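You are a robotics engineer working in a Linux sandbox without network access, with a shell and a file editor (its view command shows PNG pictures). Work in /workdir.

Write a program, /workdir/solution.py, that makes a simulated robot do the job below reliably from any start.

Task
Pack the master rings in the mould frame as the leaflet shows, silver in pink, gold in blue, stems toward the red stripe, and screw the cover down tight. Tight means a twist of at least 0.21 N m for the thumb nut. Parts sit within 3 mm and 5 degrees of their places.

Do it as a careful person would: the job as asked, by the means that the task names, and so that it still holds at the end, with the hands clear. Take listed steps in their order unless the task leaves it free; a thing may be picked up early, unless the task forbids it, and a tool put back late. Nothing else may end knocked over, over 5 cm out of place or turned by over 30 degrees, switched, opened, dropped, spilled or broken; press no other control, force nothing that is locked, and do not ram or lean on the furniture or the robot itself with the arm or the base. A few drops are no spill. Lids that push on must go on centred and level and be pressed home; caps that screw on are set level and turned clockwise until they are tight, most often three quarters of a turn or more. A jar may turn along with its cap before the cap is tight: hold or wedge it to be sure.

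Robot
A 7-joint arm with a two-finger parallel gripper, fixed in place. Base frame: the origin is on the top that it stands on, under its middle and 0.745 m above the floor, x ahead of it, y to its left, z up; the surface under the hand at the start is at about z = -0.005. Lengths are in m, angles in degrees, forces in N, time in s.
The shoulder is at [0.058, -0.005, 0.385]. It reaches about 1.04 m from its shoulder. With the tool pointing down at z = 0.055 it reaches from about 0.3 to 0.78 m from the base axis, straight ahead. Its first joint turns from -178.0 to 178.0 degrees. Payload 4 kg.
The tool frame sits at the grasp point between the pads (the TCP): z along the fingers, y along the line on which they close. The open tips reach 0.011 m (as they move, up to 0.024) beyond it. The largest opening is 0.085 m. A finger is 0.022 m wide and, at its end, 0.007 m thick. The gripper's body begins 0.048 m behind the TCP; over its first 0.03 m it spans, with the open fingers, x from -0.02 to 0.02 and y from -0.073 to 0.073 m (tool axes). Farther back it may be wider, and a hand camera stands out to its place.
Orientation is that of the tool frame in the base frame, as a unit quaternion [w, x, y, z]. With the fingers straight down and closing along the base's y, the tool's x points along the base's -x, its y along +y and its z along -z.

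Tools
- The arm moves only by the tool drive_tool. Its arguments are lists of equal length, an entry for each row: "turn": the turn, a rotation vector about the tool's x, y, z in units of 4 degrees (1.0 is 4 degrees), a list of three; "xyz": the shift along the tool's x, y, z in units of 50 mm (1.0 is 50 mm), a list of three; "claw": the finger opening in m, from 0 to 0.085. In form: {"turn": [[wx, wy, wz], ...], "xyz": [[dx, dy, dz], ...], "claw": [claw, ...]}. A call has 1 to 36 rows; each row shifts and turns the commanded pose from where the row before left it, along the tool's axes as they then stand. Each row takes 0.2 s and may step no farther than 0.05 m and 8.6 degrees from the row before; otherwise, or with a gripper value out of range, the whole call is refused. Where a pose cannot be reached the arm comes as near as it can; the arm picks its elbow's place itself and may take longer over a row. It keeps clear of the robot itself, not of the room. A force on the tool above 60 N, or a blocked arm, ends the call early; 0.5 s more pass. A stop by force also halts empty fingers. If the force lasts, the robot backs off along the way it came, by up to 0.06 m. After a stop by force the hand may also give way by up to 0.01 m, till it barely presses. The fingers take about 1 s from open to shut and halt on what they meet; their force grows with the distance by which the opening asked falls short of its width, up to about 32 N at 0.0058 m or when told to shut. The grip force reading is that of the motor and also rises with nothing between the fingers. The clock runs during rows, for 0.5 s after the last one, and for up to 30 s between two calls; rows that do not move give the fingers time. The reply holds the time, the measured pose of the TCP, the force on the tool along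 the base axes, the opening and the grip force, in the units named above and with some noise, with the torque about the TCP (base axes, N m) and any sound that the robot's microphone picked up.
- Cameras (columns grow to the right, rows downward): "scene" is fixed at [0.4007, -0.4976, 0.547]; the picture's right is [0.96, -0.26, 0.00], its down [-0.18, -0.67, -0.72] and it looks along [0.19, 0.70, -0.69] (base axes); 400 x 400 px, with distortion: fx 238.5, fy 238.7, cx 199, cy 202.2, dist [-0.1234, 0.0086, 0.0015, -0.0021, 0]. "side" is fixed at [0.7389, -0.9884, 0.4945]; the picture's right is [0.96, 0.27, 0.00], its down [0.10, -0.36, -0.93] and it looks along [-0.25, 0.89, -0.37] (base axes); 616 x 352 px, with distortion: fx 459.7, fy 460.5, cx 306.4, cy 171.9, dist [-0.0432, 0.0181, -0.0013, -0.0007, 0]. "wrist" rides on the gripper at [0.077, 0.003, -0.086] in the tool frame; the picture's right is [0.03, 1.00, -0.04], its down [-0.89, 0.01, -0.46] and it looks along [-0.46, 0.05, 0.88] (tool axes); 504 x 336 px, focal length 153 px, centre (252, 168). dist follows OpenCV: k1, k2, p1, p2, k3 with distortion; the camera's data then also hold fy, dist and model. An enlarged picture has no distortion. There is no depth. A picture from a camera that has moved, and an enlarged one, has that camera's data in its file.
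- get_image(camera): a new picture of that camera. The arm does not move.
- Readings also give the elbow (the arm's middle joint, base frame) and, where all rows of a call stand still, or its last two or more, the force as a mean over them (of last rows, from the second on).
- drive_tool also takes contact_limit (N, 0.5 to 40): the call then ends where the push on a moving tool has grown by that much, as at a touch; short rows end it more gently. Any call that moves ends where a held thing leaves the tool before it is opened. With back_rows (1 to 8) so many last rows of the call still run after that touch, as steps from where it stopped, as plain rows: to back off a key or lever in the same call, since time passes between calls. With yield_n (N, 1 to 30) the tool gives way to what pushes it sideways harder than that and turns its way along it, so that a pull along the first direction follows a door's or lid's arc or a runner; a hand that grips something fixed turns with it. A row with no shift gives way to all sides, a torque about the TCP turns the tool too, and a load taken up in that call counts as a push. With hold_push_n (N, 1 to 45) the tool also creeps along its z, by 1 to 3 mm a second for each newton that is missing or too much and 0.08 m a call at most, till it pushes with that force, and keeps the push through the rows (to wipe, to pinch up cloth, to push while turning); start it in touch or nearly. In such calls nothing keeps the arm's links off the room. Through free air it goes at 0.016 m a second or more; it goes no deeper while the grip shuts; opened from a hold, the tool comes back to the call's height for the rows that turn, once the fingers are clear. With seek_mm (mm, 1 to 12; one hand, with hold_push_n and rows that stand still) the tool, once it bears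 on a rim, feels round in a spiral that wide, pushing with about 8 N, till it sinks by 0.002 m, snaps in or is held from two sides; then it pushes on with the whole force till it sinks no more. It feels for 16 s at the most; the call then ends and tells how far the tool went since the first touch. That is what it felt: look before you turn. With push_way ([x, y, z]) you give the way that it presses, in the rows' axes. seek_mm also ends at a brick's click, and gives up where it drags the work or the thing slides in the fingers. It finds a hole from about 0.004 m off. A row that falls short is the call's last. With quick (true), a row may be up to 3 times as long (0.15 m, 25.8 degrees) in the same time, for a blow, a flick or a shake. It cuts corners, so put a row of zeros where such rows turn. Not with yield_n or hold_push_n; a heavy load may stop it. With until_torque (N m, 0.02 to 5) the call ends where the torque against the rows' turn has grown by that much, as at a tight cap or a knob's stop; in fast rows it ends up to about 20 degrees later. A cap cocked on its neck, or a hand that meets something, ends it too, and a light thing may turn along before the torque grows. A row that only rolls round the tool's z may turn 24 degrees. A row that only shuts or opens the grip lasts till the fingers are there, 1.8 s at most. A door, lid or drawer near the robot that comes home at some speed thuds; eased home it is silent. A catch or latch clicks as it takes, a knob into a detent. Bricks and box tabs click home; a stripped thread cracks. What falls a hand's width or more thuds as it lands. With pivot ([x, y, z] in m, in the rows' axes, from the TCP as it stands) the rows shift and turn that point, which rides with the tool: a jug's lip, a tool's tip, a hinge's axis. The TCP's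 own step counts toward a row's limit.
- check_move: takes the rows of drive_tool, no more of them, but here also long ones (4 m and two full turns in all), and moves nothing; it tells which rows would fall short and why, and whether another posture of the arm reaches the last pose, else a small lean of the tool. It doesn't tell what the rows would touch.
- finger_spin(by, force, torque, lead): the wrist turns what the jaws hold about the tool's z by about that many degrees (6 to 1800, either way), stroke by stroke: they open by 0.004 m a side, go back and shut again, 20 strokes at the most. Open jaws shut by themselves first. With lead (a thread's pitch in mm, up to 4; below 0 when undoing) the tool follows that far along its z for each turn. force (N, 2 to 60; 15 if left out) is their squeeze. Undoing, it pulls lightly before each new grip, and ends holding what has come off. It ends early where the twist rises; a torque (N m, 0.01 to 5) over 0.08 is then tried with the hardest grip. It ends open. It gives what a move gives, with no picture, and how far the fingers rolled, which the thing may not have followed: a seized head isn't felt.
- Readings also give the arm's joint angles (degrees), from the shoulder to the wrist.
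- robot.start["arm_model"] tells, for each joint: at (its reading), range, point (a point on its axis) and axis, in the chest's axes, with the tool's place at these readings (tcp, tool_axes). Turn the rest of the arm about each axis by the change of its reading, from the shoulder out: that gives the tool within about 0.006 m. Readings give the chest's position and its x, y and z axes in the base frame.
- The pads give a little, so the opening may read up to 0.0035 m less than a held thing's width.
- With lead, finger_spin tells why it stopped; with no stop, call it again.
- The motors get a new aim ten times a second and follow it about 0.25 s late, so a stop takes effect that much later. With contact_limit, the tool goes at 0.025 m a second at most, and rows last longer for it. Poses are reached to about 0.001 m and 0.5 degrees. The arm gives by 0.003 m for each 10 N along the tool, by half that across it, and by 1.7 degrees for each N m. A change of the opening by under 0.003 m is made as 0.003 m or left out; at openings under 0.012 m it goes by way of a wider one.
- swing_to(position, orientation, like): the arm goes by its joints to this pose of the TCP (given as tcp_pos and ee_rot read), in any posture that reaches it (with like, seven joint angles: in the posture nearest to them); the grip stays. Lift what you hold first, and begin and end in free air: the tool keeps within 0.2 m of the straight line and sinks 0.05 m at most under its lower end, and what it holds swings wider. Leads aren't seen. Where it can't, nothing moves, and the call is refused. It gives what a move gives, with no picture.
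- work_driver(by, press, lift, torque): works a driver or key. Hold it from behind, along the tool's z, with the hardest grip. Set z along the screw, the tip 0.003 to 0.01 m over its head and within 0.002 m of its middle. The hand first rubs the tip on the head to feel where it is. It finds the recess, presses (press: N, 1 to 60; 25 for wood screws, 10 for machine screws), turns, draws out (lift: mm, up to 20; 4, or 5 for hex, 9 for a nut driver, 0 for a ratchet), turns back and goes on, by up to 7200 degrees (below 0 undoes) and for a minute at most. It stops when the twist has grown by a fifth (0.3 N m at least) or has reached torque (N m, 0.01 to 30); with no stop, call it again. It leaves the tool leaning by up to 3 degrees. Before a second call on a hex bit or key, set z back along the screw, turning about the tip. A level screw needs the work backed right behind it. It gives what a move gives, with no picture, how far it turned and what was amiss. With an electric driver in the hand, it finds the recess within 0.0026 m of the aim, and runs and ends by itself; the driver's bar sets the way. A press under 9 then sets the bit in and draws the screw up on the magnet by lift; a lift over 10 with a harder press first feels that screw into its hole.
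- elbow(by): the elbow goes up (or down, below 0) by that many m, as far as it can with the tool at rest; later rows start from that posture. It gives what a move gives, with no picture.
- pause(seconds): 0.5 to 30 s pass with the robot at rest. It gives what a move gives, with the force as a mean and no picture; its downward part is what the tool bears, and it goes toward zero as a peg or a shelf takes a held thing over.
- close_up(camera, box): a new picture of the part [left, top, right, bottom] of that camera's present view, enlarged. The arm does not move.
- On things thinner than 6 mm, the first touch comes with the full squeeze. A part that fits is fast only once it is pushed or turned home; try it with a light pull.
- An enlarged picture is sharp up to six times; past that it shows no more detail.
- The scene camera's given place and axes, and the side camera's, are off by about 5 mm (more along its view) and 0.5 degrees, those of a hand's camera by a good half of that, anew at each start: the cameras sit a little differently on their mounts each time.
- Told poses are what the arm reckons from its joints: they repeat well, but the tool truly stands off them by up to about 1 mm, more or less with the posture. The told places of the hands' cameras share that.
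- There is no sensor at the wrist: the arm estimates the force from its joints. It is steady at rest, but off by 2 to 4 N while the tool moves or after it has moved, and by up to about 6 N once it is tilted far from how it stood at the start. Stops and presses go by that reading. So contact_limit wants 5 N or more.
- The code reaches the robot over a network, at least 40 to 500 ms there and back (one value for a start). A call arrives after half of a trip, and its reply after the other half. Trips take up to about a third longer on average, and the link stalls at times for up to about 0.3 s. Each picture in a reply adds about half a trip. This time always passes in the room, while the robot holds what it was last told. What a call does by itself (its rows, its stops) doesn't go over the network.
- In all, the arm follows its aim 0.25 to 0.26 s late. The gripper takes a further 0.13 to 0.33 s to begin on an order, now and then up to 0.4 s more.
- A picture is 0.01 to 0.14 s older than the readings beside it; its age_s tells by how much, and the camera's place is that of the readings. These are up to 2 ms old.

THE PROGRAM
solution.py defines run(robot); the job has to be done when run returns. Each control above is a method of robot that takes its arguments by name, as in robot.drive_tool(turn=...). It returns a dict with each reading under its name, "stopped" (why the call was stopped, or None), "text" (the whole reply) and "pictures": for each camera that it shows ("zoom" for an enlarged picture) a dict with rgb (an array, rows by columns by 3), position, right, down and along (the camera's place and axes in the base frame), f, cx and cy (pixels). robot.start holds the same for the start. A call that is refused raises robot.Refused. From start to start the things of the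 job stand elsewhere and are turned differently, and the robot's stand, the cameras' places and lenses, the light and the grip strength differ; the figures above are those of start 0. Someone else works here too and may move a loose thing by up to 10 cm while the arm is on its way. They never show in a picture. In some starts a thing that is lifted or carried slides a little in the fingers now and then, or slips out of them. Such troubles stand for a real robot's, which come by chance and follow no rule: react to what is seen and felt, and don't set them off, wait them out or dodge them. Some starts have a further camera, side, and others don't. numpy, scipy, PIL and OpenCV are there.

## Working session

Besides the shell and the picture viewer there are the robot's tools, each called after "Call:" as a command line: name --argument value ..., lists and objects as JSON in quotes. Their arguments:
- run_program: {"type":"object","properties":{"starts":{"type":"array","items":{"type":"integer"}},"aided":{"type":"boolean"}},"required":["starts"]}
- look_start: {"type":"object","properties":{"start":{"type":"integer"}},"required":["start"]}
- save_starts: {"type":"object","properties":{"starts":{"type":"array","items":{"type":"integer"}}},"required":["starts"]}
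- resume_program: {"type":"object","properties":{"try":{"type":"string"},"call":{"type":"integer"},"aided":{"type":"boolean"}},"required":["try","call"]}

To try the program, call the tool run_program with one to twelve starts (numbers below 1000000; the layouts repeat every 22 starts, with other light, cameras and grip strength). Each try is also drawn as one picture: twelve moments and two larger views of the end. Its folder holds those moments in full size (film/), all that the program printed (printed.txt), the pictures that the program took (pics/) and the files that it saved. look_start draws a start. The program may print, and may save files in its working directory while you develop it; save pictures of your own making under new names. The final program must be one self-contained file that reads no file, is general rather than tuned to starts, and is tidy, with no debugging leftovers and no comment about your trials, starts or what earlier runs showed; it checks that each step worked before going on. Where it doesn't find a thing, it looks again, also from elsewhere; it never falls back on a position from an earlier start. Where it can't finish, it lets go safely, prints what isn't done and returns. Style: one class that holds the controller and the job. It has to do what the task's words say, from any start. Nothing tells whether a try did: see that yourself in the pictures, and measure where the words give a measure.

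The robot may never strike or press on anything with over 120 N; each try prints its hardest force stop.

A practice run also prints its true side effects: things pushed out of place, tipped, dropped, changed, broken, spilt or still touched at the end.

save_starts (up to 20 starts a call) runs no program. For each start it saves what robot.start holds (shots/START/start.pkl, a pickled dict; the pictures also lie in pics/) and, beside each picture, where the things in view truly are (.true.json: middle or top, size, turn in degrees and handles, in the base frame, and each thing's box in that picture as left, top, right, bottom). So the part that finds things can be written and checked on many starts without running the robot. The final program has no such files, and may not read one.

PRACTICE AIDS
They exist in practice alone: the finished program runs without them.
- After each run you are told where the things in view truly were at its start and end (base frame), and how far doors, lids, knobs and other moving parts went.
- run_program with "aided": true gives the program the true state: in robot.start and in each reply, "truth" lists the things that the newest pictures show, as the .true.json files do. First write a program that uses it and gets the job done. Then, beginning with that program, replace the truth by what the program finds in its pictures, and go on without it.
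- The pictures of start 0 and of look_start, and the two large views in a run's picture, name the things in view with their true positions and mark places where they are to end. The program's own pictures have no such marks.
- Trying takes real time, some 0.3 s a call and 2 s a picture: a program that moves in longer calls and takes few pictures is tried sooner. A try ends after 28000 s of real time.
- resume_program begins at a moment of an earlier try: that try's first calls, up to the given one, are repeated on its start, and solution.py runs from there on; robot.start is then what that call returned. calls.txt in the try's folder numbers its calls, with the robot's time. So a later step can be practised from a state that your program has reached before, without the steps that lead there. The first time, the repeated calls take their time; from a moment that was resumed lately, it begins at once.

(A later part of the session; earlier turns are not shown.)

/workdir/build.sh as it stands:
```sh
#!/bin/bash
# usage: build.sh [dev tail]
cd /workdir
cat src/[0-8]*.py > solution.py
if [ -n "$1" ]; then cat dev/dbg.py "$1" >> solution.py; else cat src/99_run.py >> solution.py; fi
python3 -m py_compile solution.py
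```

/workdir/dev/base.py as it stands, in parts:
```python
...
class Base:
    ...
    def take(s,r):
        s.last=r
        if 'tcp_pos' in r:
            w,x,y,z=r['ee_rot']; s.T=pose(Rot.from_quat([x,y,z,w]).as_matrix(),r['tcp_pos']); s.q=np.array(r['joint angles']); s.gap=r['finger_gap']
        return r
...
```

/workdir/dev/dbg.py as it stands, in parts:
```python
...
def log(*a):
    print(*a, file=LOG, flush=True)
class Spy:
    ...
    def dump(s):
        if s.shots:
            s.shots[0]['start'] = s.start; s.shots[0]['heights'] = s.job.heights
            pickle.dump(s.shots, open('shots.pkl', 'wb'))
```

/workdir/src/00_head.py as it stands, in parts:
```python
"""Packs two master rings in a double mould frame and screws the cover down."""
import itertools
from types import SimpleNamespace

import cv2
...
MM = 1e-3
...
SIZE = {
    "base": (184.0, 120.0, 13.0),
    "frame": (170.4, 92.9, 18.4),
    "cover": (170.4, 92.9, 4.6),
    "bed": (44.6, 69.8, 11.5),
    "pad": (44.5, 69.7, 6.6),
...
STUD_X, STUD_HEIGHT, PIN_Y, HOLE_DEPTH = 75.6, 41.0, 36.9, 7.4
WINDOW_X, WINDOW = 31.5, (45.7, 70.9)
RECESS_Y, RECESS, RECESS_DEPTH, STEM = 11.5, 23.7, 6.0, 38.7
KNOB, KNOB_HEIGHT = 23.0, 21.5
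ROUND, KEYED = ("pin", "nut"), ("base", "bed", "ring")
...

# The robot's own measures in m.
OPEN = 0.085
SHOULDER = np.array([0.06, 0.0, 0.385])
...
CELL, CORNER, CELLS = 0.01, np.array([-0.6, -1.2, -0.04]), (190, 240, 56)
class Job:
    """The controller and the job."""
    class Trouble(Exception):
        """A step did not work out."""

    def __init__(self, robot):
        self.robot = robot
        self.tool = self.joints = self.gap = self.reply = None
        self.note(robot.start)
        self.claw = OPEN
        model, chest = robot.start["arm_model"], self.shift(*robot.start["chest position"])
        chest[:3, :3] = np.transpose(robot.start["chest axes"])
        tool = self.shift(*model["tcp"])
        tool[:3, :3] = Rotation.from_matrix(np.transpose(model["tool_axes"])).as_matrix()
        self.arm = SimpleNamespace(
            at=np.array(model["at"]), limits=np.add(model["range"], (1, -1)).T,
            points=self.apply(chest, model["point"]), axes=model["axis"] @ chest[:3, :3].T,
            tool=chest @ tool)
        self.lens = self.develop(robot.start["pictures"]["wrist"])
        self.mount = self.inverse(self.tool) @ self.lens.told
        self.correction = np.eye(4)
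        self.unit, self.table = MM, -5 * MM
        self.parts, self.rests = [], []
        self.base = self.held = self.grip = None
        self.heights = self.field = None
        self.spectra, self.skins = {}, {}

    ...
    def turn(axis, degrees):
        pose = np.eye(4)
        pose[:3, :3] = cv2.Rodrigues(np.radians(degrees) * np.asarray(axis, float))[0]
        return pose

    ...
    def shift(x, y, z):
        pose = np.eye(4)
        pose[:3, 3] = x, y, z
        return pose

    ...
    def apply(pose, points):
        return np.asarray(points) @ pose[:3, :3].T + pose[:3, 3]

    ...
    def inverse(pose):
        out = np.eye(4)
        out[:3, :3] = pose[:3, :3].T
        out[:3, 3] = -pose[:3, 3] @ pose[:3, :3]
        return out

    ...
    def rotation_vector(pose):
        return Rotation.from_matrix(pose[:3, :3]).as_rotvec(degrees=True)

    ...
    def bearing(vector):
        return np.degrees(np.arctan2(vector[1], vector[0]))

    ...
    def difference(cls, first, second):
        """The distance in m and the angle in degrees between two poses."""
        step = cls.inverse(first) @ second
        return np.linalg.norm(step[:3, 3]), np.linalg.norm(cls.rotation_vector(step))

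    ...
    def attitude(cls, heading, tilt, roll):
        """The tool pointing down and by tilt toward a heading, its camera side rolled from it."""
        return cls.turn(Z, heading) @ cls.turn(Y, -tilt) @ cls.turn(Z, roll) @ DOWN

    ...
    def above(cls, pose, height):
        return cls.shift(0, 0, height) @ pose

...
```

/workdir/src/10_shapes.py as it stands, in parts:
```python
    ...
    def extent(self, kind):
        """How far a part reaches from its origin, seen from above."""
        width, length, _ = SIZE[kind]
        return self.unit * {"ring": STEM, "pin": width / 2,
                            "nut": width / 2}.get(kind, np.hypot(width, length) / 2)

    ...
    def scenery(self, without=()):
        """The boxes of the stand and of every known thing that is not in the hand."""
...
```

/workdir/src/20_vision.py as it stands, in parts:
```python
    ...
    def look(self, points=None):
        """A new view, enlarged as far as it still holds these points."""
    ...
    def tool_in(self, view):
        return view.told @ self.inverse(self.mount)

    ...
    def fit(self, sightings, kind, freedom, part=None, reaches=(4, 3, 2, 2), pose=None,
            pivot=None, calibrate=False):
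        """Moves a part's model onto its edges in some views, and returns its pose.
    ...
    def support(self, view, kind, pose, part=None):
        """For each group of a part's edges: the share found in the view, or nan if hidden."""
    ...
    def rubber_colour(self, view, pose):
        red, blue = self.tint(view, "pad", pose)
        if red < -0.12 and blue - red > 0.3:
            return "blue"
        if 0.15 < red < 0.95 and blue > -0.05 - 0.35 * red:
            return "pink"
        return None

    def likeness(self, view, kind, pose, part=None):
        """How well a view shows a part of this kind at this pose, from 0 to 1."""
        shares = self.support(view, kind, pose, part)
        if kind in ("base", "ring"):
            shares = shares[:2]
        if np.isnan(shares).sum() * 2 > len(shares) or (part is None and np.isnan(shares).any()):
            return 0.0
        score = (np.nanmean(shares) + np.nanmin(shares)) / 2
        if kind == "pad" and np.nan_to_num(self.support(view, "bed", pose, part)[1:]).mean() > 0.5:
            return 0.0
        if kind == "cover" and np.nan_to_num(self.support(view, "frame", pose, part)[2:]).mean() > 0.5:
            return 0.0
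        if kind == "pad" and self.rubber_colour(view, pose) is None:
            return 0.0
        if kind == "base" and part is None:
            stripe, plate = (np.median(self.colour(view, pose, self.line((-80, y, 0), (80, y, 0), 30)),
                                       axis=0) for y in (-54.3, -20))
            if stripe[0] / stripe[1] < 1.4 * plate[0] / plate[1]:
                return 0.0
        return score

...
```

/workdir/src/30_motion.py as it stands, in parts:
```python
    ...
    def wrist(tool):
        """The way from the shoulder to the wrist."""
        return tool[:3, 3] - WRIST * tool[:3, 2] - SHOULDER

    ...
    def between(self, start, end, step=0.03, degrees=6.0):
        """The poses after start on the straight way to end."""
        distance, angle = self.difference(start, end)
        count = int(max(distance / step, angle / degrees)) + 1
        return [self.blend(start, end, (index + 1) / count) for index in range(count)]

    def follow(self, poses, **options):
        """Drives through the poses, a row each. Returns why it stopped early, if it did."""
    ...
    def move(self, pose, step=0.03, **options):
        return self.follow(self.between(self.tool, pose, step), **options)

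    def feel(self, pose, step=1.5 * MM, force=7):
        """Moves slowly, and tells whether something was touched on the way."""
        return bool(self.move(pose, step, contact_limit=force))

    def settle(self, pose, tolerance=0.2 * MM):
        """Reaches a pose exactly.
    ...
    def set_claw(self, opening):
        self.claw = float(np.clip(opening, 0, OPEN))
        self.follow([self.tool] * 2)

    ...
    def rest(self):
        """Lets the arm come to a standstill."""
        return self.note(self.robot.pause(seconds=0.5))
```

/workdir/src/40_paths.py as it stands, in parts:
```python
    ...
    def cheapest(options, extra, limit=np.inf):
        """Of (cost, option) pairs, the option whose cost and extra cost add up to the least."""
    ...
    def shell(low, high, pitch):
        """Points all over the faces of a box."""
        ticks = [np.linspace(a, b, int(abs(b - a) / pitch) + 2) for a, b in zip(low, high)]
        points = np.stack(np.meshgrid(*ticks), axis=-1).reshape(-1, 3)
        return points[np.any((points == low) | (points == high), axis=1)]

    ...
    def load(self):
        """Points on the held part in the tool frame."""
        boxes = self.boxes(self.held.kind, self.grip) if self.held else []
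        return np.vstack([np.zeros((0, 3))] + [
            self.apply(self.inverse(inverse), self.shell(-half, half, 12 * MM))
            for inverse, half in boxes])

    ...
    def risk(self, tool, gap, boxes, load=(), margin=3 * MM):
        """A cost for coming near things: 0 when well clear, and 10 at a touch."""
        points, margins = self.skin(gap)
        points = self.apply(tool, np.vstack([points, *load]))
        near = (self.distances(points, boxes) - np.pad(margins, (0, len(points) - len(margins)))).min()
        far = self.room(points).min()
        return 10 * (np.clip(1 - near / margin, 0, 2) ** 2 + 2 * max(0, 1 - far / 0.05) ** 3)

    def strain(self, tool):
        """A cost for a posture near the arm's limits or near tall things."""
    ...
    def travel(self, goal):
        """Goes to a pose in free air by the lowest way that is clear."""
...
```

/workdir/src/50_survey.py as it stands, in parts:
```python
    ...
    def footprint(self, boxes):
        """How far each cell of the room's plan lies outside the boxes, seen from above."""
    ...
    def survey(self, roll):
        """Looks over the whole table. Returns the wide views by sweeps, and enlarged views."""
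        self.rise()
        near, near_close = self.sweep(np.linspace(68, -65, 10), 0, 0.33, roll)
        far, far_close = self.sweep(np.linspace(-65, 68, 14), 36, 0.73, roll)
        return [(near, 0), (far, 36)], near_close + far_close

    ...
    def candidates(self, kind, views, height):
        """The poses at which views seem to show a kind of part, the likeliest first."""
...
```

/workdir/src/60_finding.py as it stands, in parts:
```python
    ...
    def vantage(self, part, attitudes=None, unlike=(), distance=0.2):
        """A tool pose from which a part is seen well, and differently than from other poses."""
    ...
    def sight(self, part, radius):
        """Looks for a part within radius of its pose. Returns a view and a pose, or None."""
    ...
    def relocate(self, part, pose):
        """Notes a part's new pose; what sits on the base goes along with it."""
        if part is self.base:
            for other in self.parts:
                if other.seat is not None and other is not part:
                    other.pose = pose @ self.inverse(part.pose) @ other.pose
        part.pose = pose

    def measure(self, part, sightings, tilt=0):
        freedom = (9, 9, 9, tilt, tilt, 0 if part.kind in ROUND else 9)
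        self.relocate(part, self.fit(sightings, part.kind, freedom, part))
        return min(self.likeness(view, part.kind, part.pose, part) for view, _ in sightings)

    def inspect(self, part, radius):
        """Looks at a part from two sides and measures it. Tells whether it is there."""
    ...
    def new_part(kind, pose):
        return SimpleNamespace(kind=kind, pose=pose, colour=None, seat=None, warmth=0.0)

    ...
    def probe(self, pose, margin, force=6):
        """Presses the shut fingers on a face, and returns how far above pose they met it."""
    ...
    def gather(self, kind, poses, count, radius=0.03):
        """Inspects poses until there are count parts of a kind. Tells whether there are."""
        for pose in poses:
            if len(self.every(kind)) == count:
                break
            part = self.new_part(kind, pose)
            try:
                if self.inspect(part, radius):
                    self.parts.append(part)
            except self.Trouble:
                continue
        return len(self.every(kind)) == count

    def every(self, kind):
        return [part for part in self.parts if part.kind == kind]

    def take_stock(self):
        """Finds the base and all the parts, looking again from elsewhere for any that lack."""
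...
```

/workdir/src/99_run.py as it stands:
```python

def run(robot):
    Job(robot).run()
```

View /workdir/tmp/a.png

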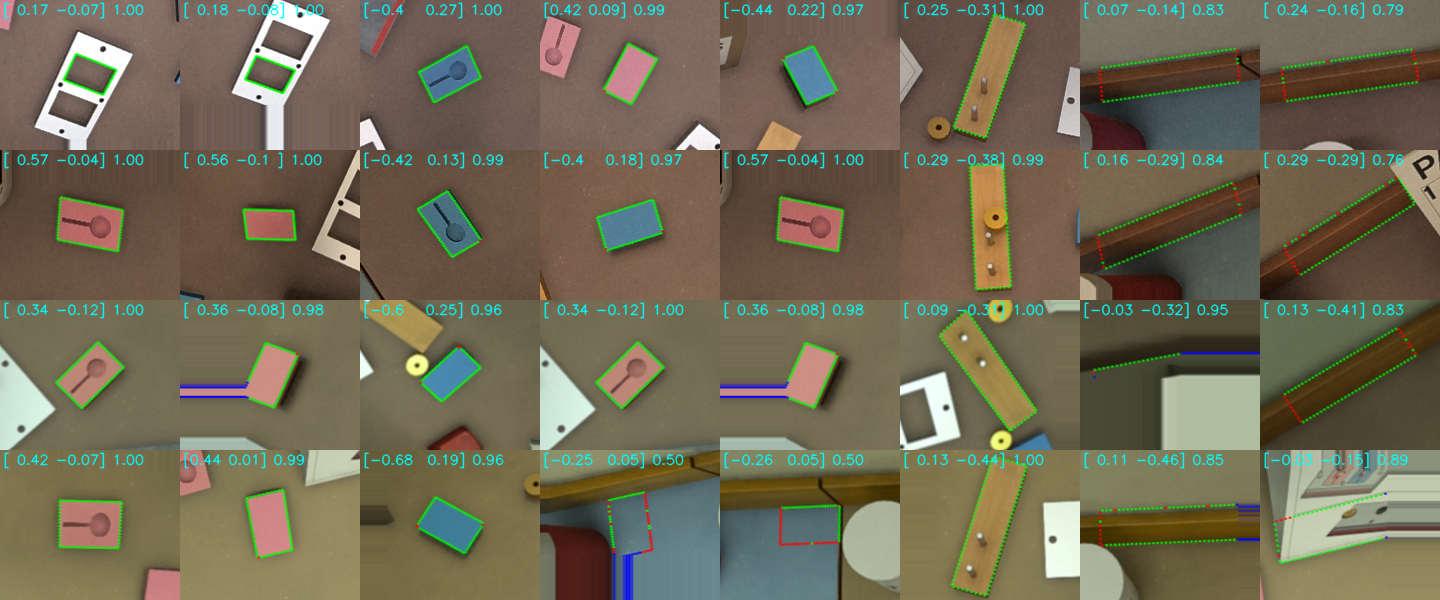

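```bash
cd /workdir && python3 - <<'E'
s=open('src/20_vision.py').read()
s=s.replace('''        if red < -0.12 and blue - red > 0.3:
            return "blue"
        if 0.15 < red < 0.95 and blue > -0.05 - 0.35 * red:
            return "pink"
        return None
''','''        if blue - red > 0.25:
            return "blue"
        return "pink" if red > 0.2 and blue + red / 2 > -0.18 else None
''')
s=s.replace('''        if kind == "pad" and np.nan_to_num(self.support(view, "bed", pose, part)[1:]).mean() > 0.5:
            return 0.0
''','')
s=s.replace('''        if kind == "pad" and self.rubber_colour(view, pose) is None:
            return 0.0
''','''        if kind == "pad":
            recess = [np.nan_to_num(self.support(view, "bed", pose @ self.turn(Z, yaw), part)[1:]).mean()
                      for yaw in (0, 180)]
            if max(recess) > 0.5 or self.rubber_colour(view, pose) is None:
                return 0.0
''')
open('src/20_vision.py','w').write(s)
s=open('src/60_finding.py').read()
s=s.replace('''            part = self.new_part(kind, pose)
            try:''','''            part = self.new_part(kind, pose)
            if kind not in ROUND and any(self.lies_on(part, other) for other in self.parts):
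                continue
            try:''')
s=s.replace('''    def every(self, kind):''','''    def lies_on(self, part, other, margin=0.0):
        """Whether a part's middle is within the outline of another."""
        offset = np.abs(self.apply(self.inverse(other.pose), part.pose[:3, 3]))[:2]
        return part is not other and np.all(offset < np.multiply(SIZE[other.kind][:2], self.unit / 2) + margin)

    def every(self, kind):''')
open('src/60_finding.py','w').write(s)
s=open('src/00_head.py').read()
s=s.replace('''
# The robot's own''','''
# How each kind is held and put in: the turns of the hand on it, the hand's greatest tilt, how
# deep the fingers take it, how high over its seat it meets the mould, and how near to its
# seat it has to get before it is let go (degrees and mm).
Handling = namedtuple("Handling", "yaws tilt depth entry release")
HANDLING = {
    "pin": Handling(range(0, 360, 15), 50, 12.0, HOLE_DEPTH, 2.5),
    "frame": Handling((90, 270), 40, 15.0, STUD_HEIGHT, 3.0),
    "bed": Handling((0, 90, 180, 270), 10, 4.5, 18.4, 15.0),
    "ring": Handling((90, 270), 15, 3.5, RECESS_DEPTH, 5.2),
    "pad": Handling((0, 90, 180, 270), 5, 3.3, 6.9, 5.4),
    "cover": Handling(range(0, 360, 15), 40, 15.0, 22.6, 3.0),
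    "nut": Handling(range(0, 360, 15), 50, 9.0, 9.0, 4.0),
}

# The robot's own''').replace("import itertools\n","import itertools\nfrom collections import namedtuple\n")
open('src/00_head.py','w').write(s)
E
cat > src/70_handling.py <<'E'
    # ------------------------------------------------------------ handling

    def hold(self, kind, yaw, tilt, skew, depth):
        """A way to hold a part: the tool's pose on it, and the width between the fingers."""
        width = self.unit * {"frame": 2 * WINDOW_X - WINDOW[0],
                             "cover": KNOB}.get(kind, SIZE[kind][yaw % 180 == 0])
        pose, tip = self.attitude(yaw, tilt, 0), self.tip(width)
        face = self.apply(pose, self.shell((-0.011, 0, tip - 0.038), (0.011, 0, tip), MM))
        top = face[:, 2].min() + depth * MM
        pose[:3, 3] = *-face[face[:, 2] < top, :2].mean(axis=0), -top
        spare = (8 if kind == "ring" else 12) * MM + 0.03 * np.sin(np.radians(abs(skew)))
        return SimpleNamespace(pose=self.turn(Z, skew) @ pose, grip=self.inverse(pose), width=width,
                               opening=min(OPEN, width + spare), depth=depth * MM)

    def turns(self, kind, pose):
        """The poses in which a part looks the same."""
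        step = 15 if kind in ROUND else 360 if kind in KEYED else 180
        return [pose @ self.turn(Z, yaw) for yaw in range(0, 360, step)]

    def effort(self, tool, gap, boxes, rise):
        """A cost for working at a pose and coming down to it from a height."""
        cost = self.strain(tool)
        if np.isfinite(cost):
            cost = max(cost, self.strain(self.above(tool, rise))) + self.risk(tool, gap, boxes)
        return cost

    def best_turn(self, kind, goal, grip, width, boxes):
        """Of the poses that a part may take at its goal, the easiest and its cost."""
        def effort(pose):
            tool = pose @ self.inverse(grip)
            outward = self.wrist(tool) @ tool[:3, 0] / np.linalg.norm(self.wrist(tool))
            return (1 - outward) / 2, lambda: self.effort(tool, width + 6 * MM, boxes, 0.06)

        poses = self.turns(kind, goal)
        pose = self.cheapest([(effort(pose)[0], pose) for pose in poses],
                             lambda pose: effort(pose)[1]())
        return (None, np.inf) if pose is None else (pose, effort(pose)[1]())

    def choose_hold(self, part, goal=None):
        """The best hold for taking a part and putting it at a goal, or else anywhere."""
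        kind, handling, options = part.kind, HANDLING[part.kind], []
        flat = kind in ("bed", "pad")
        skews = (0, 8, -8, 15, -15) if flat and goal is None else (0,)
        for yaw, tilt, skew in itertools.product(handling.yaws, range(-40, 66, 5), skews):
            if goal is None or abs(tilt) <= handling.tilt:
                depth = handling.depth + min(abs(tilt) / 8, 3) + (flat and goal is None)
                cost = max(tilt / 10, -tilt / 6) + abs(skew) / 4
                if kind == "cover":
                    cost += 2 * abs(np.cos(np.radians(yaw)))
                options.append((cost, self.hold(kind, yaw, tilt, skew, depth)))
        here, there = self.scenery(), self.scenery([part])

        def effort(hold):
            cost = self.effort(part.pose @ hold.pose, hold.opening, here, 0.04)
            if goal is not None and cost < 20:
                cost += self.best_turn(kind, goal, hold.grip, hold.width, there)[1]
            return cost

        return self.cheapest(options, effort, 12 if flat and goal is not None else 25)

    def close_in(self, part, hover):
        """Comes to a tool pose given in a part's frame, measuring the part on the way.

        Tells whether the part was where it was expected.
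        """
        sightings, expected = [], part.pose
        for far in (True, False):
            tool = part.pose @ hover
            if far:
                tool = self.vantage(part, [tool], [tool], 0.13 + self.extent(part.kind))
            self.travel(tool)
            sighting = self.sight(part, 0.015)
            if sighting is None:
                return False
            sightings.append(sighting)
            self.relocate(part, sighting[1])
        likeness = self.measure(part, sightings)
        distance, angle = self.difference(expected, part.pose)
        return likeness > 0.55 and distance < 8 * MM and angle < 6

    def find_again(self, part):
        """Looks for a part that is not where it was, first nearby and then everywhere."""
        known = part.pose
        for radius in (0.02, 0.13):
            if self.inspect(part, radius):
                return
            self.relocate(part, known)
        for roll in (0, 25):
            _, views = self.survey(roll)
            for pose in self.candidates(part.kind, views, known[2, 3])[:5]:
                self.relocate(part, pose)
                if self.inspect(part, 0.03):
                    return
            self.relocate(part, known)
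        raise self.Lost(f"the {part.kind} cannot be found")

    def pick(self, part, hold):
        """Takes a part and lifts it clear. Tells whether it is in the hand."""
        self.set_claw(hold.opening)
        if not self.close_in(part, self.above(hold.pose, hold.depth + 0.022)):
            return False
        tool = part.pose @ hold.pose
        self.settle(self.above(tool, hold.depth + 2 * MM), 0.35 * MM)
        self.feel(tool, 3 * MM)
        if self.difference(self.tool, tool)[0] < 1.5 * MM:
            self.grip = hold.grip.copy()
            self.set_claw(0)
            self.grip[::2, 3] = (self.inverse(self.tool) @ part.pose)[::2, 3]
            if -4 * MM < self.gap - hold.width < 4 * MM:
                self.held = part
                self.move(self.above(tool, 0.035), 8 * MM)
                return True
            self.set_claw(hold.opening)
        self.move(self.above(tool, 0.04), 10 * MM)
        return False

    def check_grip(self):
        """Measures how the held part sits in the fingers."""
        part, kind = self.held, self.held.kind
        points = self.apply(self.tool, self.load())
        view = self.look(np.vstack([points + 8 * MM, points - 8 * MM]))
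        tool = self.tool_in(view)
        pinch = tool @ self.shift(0, 0, self.tip(self.gap) - HANDLING[kind].depth * MM / 2)
        freedom = (1, 0.5, 0.5, 0.3, 1, 0 if kind in ROUND else 1)
        pose = self.fit([(view, tool @ self.grip)], kind, freedom, part, (6, 4, 3, 2), pivot=pinch)
        likeness = self.likeness(view, kind, pose, part)
        self.debug("grip", kind, self.inverse(tool) @ pose @ self.inverse(self.grip), self.grip[:3, 3], self.support(view, kind, pose, part))
        if likeness > 0.6:
            self.grip = self.inverse(tool) @ pose

    def release(self):
        """Lets the held part go where it is, and lifts the fingers clear."""
        part, self.held = self.held, None
        part.pose = self.tool @ self.grip
        self.set_claw(self.gap + 4.5 * MM)
        self.move(self.above(self.tool, 0.035), 8 * MM)

    def place(self, host, seat):
        """Puts the held part into its seat, which is given in the base's frame."""
        part, kind, handling = self.held, self.held.kind, HANDLING[self.held.kind]
        entry, release = handling.entry * self.unit, handling.release * self.unit
        for _ in range(5):
            goal = self.above(host.pose @ self.inverse(host.seat) @ seat, release)
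            goal, _ = self.best_turn(kind, goal, self.grip, self.gap, self.scenery())
            local = self.inverse(host.pose) @ self.above(goal, -release)
            self.check_grip()
            if not self.close_in(host, self.above(local, entry + 0.015) @ self.inverse(self.grip)):
                self.find_again(self.base)
                continue
            self.check_grip()
            for nudge in NUDGES:
                tool = host.pose @ local @ self.shift(*nudge) @ self.inverse(self.grip)
                self.settle(self.above(tool, entry + 1.5 * MM))
                self.feel(self.above(tool, -2 * MM), 2 * MM)
                self.debug("lowered", kind, self.inverse(tool) @ self.tool, None, nudge)
                if self.tool[2, 3] - tool[2, 3] < release:
                    self.release()
                    part.pose, part.seat = host.pose @ local, host.seat @ local
                    return
                self.move(self.above(tool, entry + 6 * MM), 5 * MM)
        raise self.Trouble(f"the {kind} does not go in")

    def set_aside(self):
        """Puts the held part on a free spot of the table where it is easy to take."""
        kind, grid = self.held.kind, self.grid()
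        boxes = self.scenery()
        space = np.minimum(self.footprint(boxes), ndimage.distance_transform_edt(self.heights <= -1, CELL) + 0.02)
        space -= self.extent(kind)
        spread = np.linalg.norm(grid - SHOULDER[:2], axis=2)
        costs = 200 * np.maximum(0, 0.035 - space) + 5 * np.abs(spread - 0.55) + 100 * self.outskirts
        options = []
        for cell in np.argwhere((costs == ndimage.minimum_filter(costs, 5)) & (space > 0.008) & (self.outskirts < 0.04)):
            for yaw in range(0, 360, 30):
                pose = self.shift(*grid[tuple(cell)], self.table + SIZE[kind][2] * self.unit) @ self.turn(Z, yaw)
                options.append((costs[tuple(cell)] + self.difference(self.tool @ self.grip, pose)[1] / 90, pose))

        def effort(pose):
            upright = pose @ self.hold(kind, 0, 0, 0, 3).pose
            return (self.effort(self.above(pose, 3 * MM) @ self.inverse(self.grip), self.gap + 6 * MM, boxes, 0.05)
                    + min(self.effort(upright @ self.turn(Z, yaw), OPEN, boxes, 0.05) for yaw in (0, 180)))

        pose = self.cheapest(options, effort, 30)
        if pose is None:
            raise self.Trouble("there is no free spot on the table")
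        tool = pose @ self.inverse(self.grip)
        self.travel(self.above(tool, 0.04))
        self.feel(self.above(tool, 8 * MM), 5 * MM) or self.feel(self.above(tool, -6 * MM), 1 * MM, 6)
        part = self.held
        self.release()
        part.pose = pose

    def stroke_plan(self, nut):
        """The tool poses of the longest clear stroke on a nut, in the nut's frame."""
        boxes, best = self.scenery([nut]), []
        heading = self.bearing(nut.pose[:3, 3] - SHOULDER) - self.bearing(nut.pose[:3, 0])
        for tilt in (0, -8, 8, -15, 15):
            run = []
            for yaw in range(130, -131, -10):
                hold = self.hold("nut", heading + yaw, tilt, 0, HANDLING["nut"].depth)
                tool = nut.pose @ hold.pose
                clear = self.effort(tool, hold.opening, boxes, 0.04) < 2.5
                run = run + [hold] if clear else []
                best = max(best, run, key=len)
            if len(best) > 6:
                break
        if len(best) < 4:
            raise self.Trouble("there is no room to turn the nut")
        return best

    def tighten(self, nut):
        holds = self.stroke_plan(nut)
        first = holds[0]
        self.set_claw(first.opening)
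        while not self.close_in(nut, self.above(first.pose, 0.03)):
            self.find_again(self.base)
        self.settle(self.above(nut.pose @ first.pose, first.depth + 2 * MM))
        self.feel(nut.pose @ first.pose, 3 * MM)
        for _ in range(14):
            centre = self.tool @ self.inverse(first.pose)
            poses = [self.above(centre @ hold.pose, -index * PITCH * self.unit / 36)
                     for index, hold in enumerate(holds)]
            self.set_claw(0)
            rows = [pose for pair in zip(poses, poses[1:]) for pose in self.between(*pair)]
            stopped = self.follow(rows, until_torque=0.3)
            self.debug("stroke", self.reply["text"] if stopped else "", None, None, None)
            if stopped:
                self.rest()
            self.set_claw(first.width + 8 * MM)
            if stopped:
                break
            nut.pose = self.above(nut.pose, poses[-1][2, 3] - poses[0][2, 3])
            poses = [self.tool] + [nut.pose @ hold.pose for hold in holds[-2::-1]]
            self.follow([pose for pair in zip(poses, poses[1:]) for pose in self.between(*pair)])
        self.move(self.above(self.tool, 0.035), 8 * MM)

E
cat > src/80_job.py <<'E'
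    # ------------------------------------------------------------- the job

    def fetch(self, part, goal):
        """Gets a part into the hand in a way that suits its goal."""
        for _ in range(6):
            for other in self.every("nut"):
                if (other.seat is None and self.lies_on(other, part, 8 * MM)
                        and other.pose[2, 3] > part.pose[2, 3] + 8 * MM):
                    self.fetch(other, None)
                    self.set_aside()
            hold = self.choose_hold(part, goal)
            direct = hold is not None
            hold = hold or self.choose_hold(part)
            if hold is None:
                raise self.Trouble(f"the {part.kind} cannot be reached")
            if not self.pick(part, hold):
                self.find_again(part)
            elif direct:
                return
            else:
                self.set_aside()
        raise self.Trouble(f"the {part.kind} cannot be taken")

    def install(self, kind, colour, host, seat):
        part = next(part for part in self.every(kind) if part.seat is None and part.colour == colour)
        seat = self.shift(*np.multiply(seat, self.unit))
        self.fetch(part, self.above(self.base.pose @ seat, HANDLING[kind].release * self.unit))
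        self.place(host, seat)
        goal = part.pose
        if kind in ("bed", "pad"):
            self.debug("probe", kind, None, None, self.probe(part.pose @ self.shift(0, -4 * MM, 0), 12 * MM))
        ok = self.inspect(part, 0.01)
        self.debug("seated", kind, self.inverse(goal) @ part.pose, None, ok)
        if not ok:
            part.pose = goal
        return part

    def assemble(self):
        self.take_stock()
        base = self.base
        for y in (PIN_Y, -PIN_Y):
            self.install("pin", None, base, (0, y, SIZE["pin"][2] - HOLE_DEPTH))
        frame = self.install("frame", None, base, (0, 0, 18.4))
        sides = (("pink", "silver", -WINDOW_X), ("blue", "gold", WINDOW_X))
        beds = [self.install("bed", rubber, frame, (x, 0, 11.5)) for rubber, _, x in sides]
        for bed, (_, metal, x) in zip(beds, sides):
            self.install("ring", metal, bed, (x, RECESS_Y, 11.5))
        for rubber, _, x in sides:
            self.install("pad", rubber, frame, (x, 0, 18.1))
        self.install("cover", None, base, (0, 0, 23.0))
        for x in (STUD_X, -STUD_X):
            self.tighten(self.install("nut", None, base, (x, 0, STUD_HEIGHT + 5.5)))

E
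python3 - <<'E'
s=open('/workdir/src/00_head.py').read()
s=s.replace('''
# The robot's own''','''NUDGES = MM * np.array([(0, 0, 0), (0, 0, 0), (0.6, 0, 0), (-0.6, 0, 0), (0, 0.6, 0), (0, -0.6, 0)])
PITCH = 1.25

# The robot's own''').replace('''    def __init__''','''    class Lost(Exception):
        """A part is nowhere to be seen."""

    def __init__''')
open('/workdir/src/00_head.py','w').write(s)
E
cat >> dev/dbg.py <<'E'
def debug(self, what, kind, T, at, extra):
    d = '' if T is None else f"{(T[:3,3] if at is None else self.apply(T, at) - at) * 1e3} {self.rotation_vector(T)}"
    log('DBG', what, kind, d, extra)
Job.debug = debug
def fmt(j, p): return f"{p[:3,3]*1e3} {j.bearing(p[:3,0]):.1f}"
def wrapper(name, after):
    f = getattr(Job, name)
    def g(self, *a, **k):
        t = time.process_time(); r = f(self, *a, **k); log('DBG', name, after(self, r, *a, **k), f'cpu {time.process_time() - t:.1f}'); return r
    setattr(Job, name, g)
wrapper('sight', lambda j, r, part, radius: f"{part.kind} {part.colour} r{radius} " + (f"{fmt(j, r[1])} {j.support(r[0], part.kind, r[1], part)}" if r else 'NONE'))
wrapper('measure', lambda j, r, part, s, tilt=0: f"{part.kind} {fmt(j, part.pose)} like {r:.2f}")
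wrapper('calibrate', lambda j, r, b, s: f"{r} unit {j.unit*1e3:.4f} table {j.table*1e3:.2f} corr {j.correction[:3,3]*1e3} {j.rotation_vector(j.correction)} {fmt(j, b.pose)}")
wrapper('probe', lambda j, r, *a, **k: f"{r*1e3:.2f}")
wrapper('choose_hold', lambda j, r, part, goal=None: f"{part.kind} " + (f"yaw {j.bearing(r.pose[:3,0]):.0f} tilt {np.degrees(np.arcsin(r.pose[2,0])):.0f}" if r else 'NONE'))
E
cat > dev/t_full.py <<'E'
def run(robot):
    spy = Spy(robot); j = spy.job = Job(spy); t0 = time.time()
    try:
        j.assemble()
    except Exception as e:
        log(traceback.format_exc()); print('FAILED', repr(e))
    finally:
        spy.dump(); print('real', round(time.time() - t0), 'cpu', round(time.process_time()))
E
./build.sh dev/t_full.py
```

```text
(no output)
```

Call:
run_program --starts '[23]' --aided true

```text
start 23: the program ran to its end; ended at 895 s after 551 calls; force stops 0; side effects: none; picture: runs/014_start23/film.png
truly, at the start (base frame, m): mould clamp base middle [0.339, -0.101, 0.02], turned -139.0 degrees; double mould frame middle [0.372, -0.375, 0.001], turned 63.0 degrees; cover plate middle [0.227, 0.071, 0.005], turned 135.0 degrees; guide pin middle [0.463, -0.169, 0.016], turned 96.0 degrees; rubber bed middle [0.28, 0.302, -0.002], turned 48.0 degrees; master ring middle [0.444, 0.034, 0.014], turned -70.0 degrees; rubber pad middle [0.333, 0.228, 0.007], turned -74.0 degrees; guide pin middle [0.487, -0.201, 0.016], turned -113.0 degrees; rubber bed middle [0.423, 0.124, -0.002], turned 141.0 degrees; master ring middle [0.463, -0.022, 0.014], turned -71.0 degrees; rubber pad middle [0.693, -0.317, 0.007], turned -76.0 degrees; thumb nut middle [0.588, -0.031, -0.001], turned 69.0 degrees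; thumb nut middle [0.668, -0.114, -0.001], turned -35.0 degrees; ring rest middle [0.467, 0.012, 0.003], turned -71.0 degrees; pin block middle [0.502, -0.221, 0.0], turned -53.0 degrees; leaflet middle [0.602, 0.179, 0.12], turned -46.0 degrees
truly, at the end (base frame, m): mould clamp base middle [0.339, -0.101, 0.02], turned -139.0 degrees; double mould frame middle [0.372, -0.375, 0.001], turned 63.0 degrees; cover plate middle [0.227, 0.071, 0.005], turned 135.0 degrees; guide pin middle [0.463, -0.169, 0.016], turned 96.0 degrees; rubber bed middle [0.28, 0.302, -0.002], turned 48.0 degrees; master ring middle [0.444, 0.034, 0.014], turned -70.0 degrees; rubber pad middle [0.333, 0.228, 0.007], turned -74.0 degrees; guide pin middle [0.487, -0.201, 0.016], turned -113.0 degrees; rubber bed middle [0.423, 0.124, -0.002], turned 141.0 degrees; master ring middle [0.463, -0.022, 0.014], turned -71.0 degrees; rubber pad middle [0.693, -0.317, 0.007], turned -76.0 degrees; thumb nut middle [0.588, -0.031, -0.001], turned 69.0 degrees; thumb nut middle [0.668, -0.114, -0.001], turned -35.0 degrees; pin block middle [0.502, -0.221, 0.0], turned -53.0 degrees; ring rest middle [0.467, 0.012, 0.003], turned -71.0 degrees; wooden block middle [0.693, -0.317, -0.002], turned -76.0 degrees
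FAILED Trouble('not found: pin')
real 517 cpu 113
```

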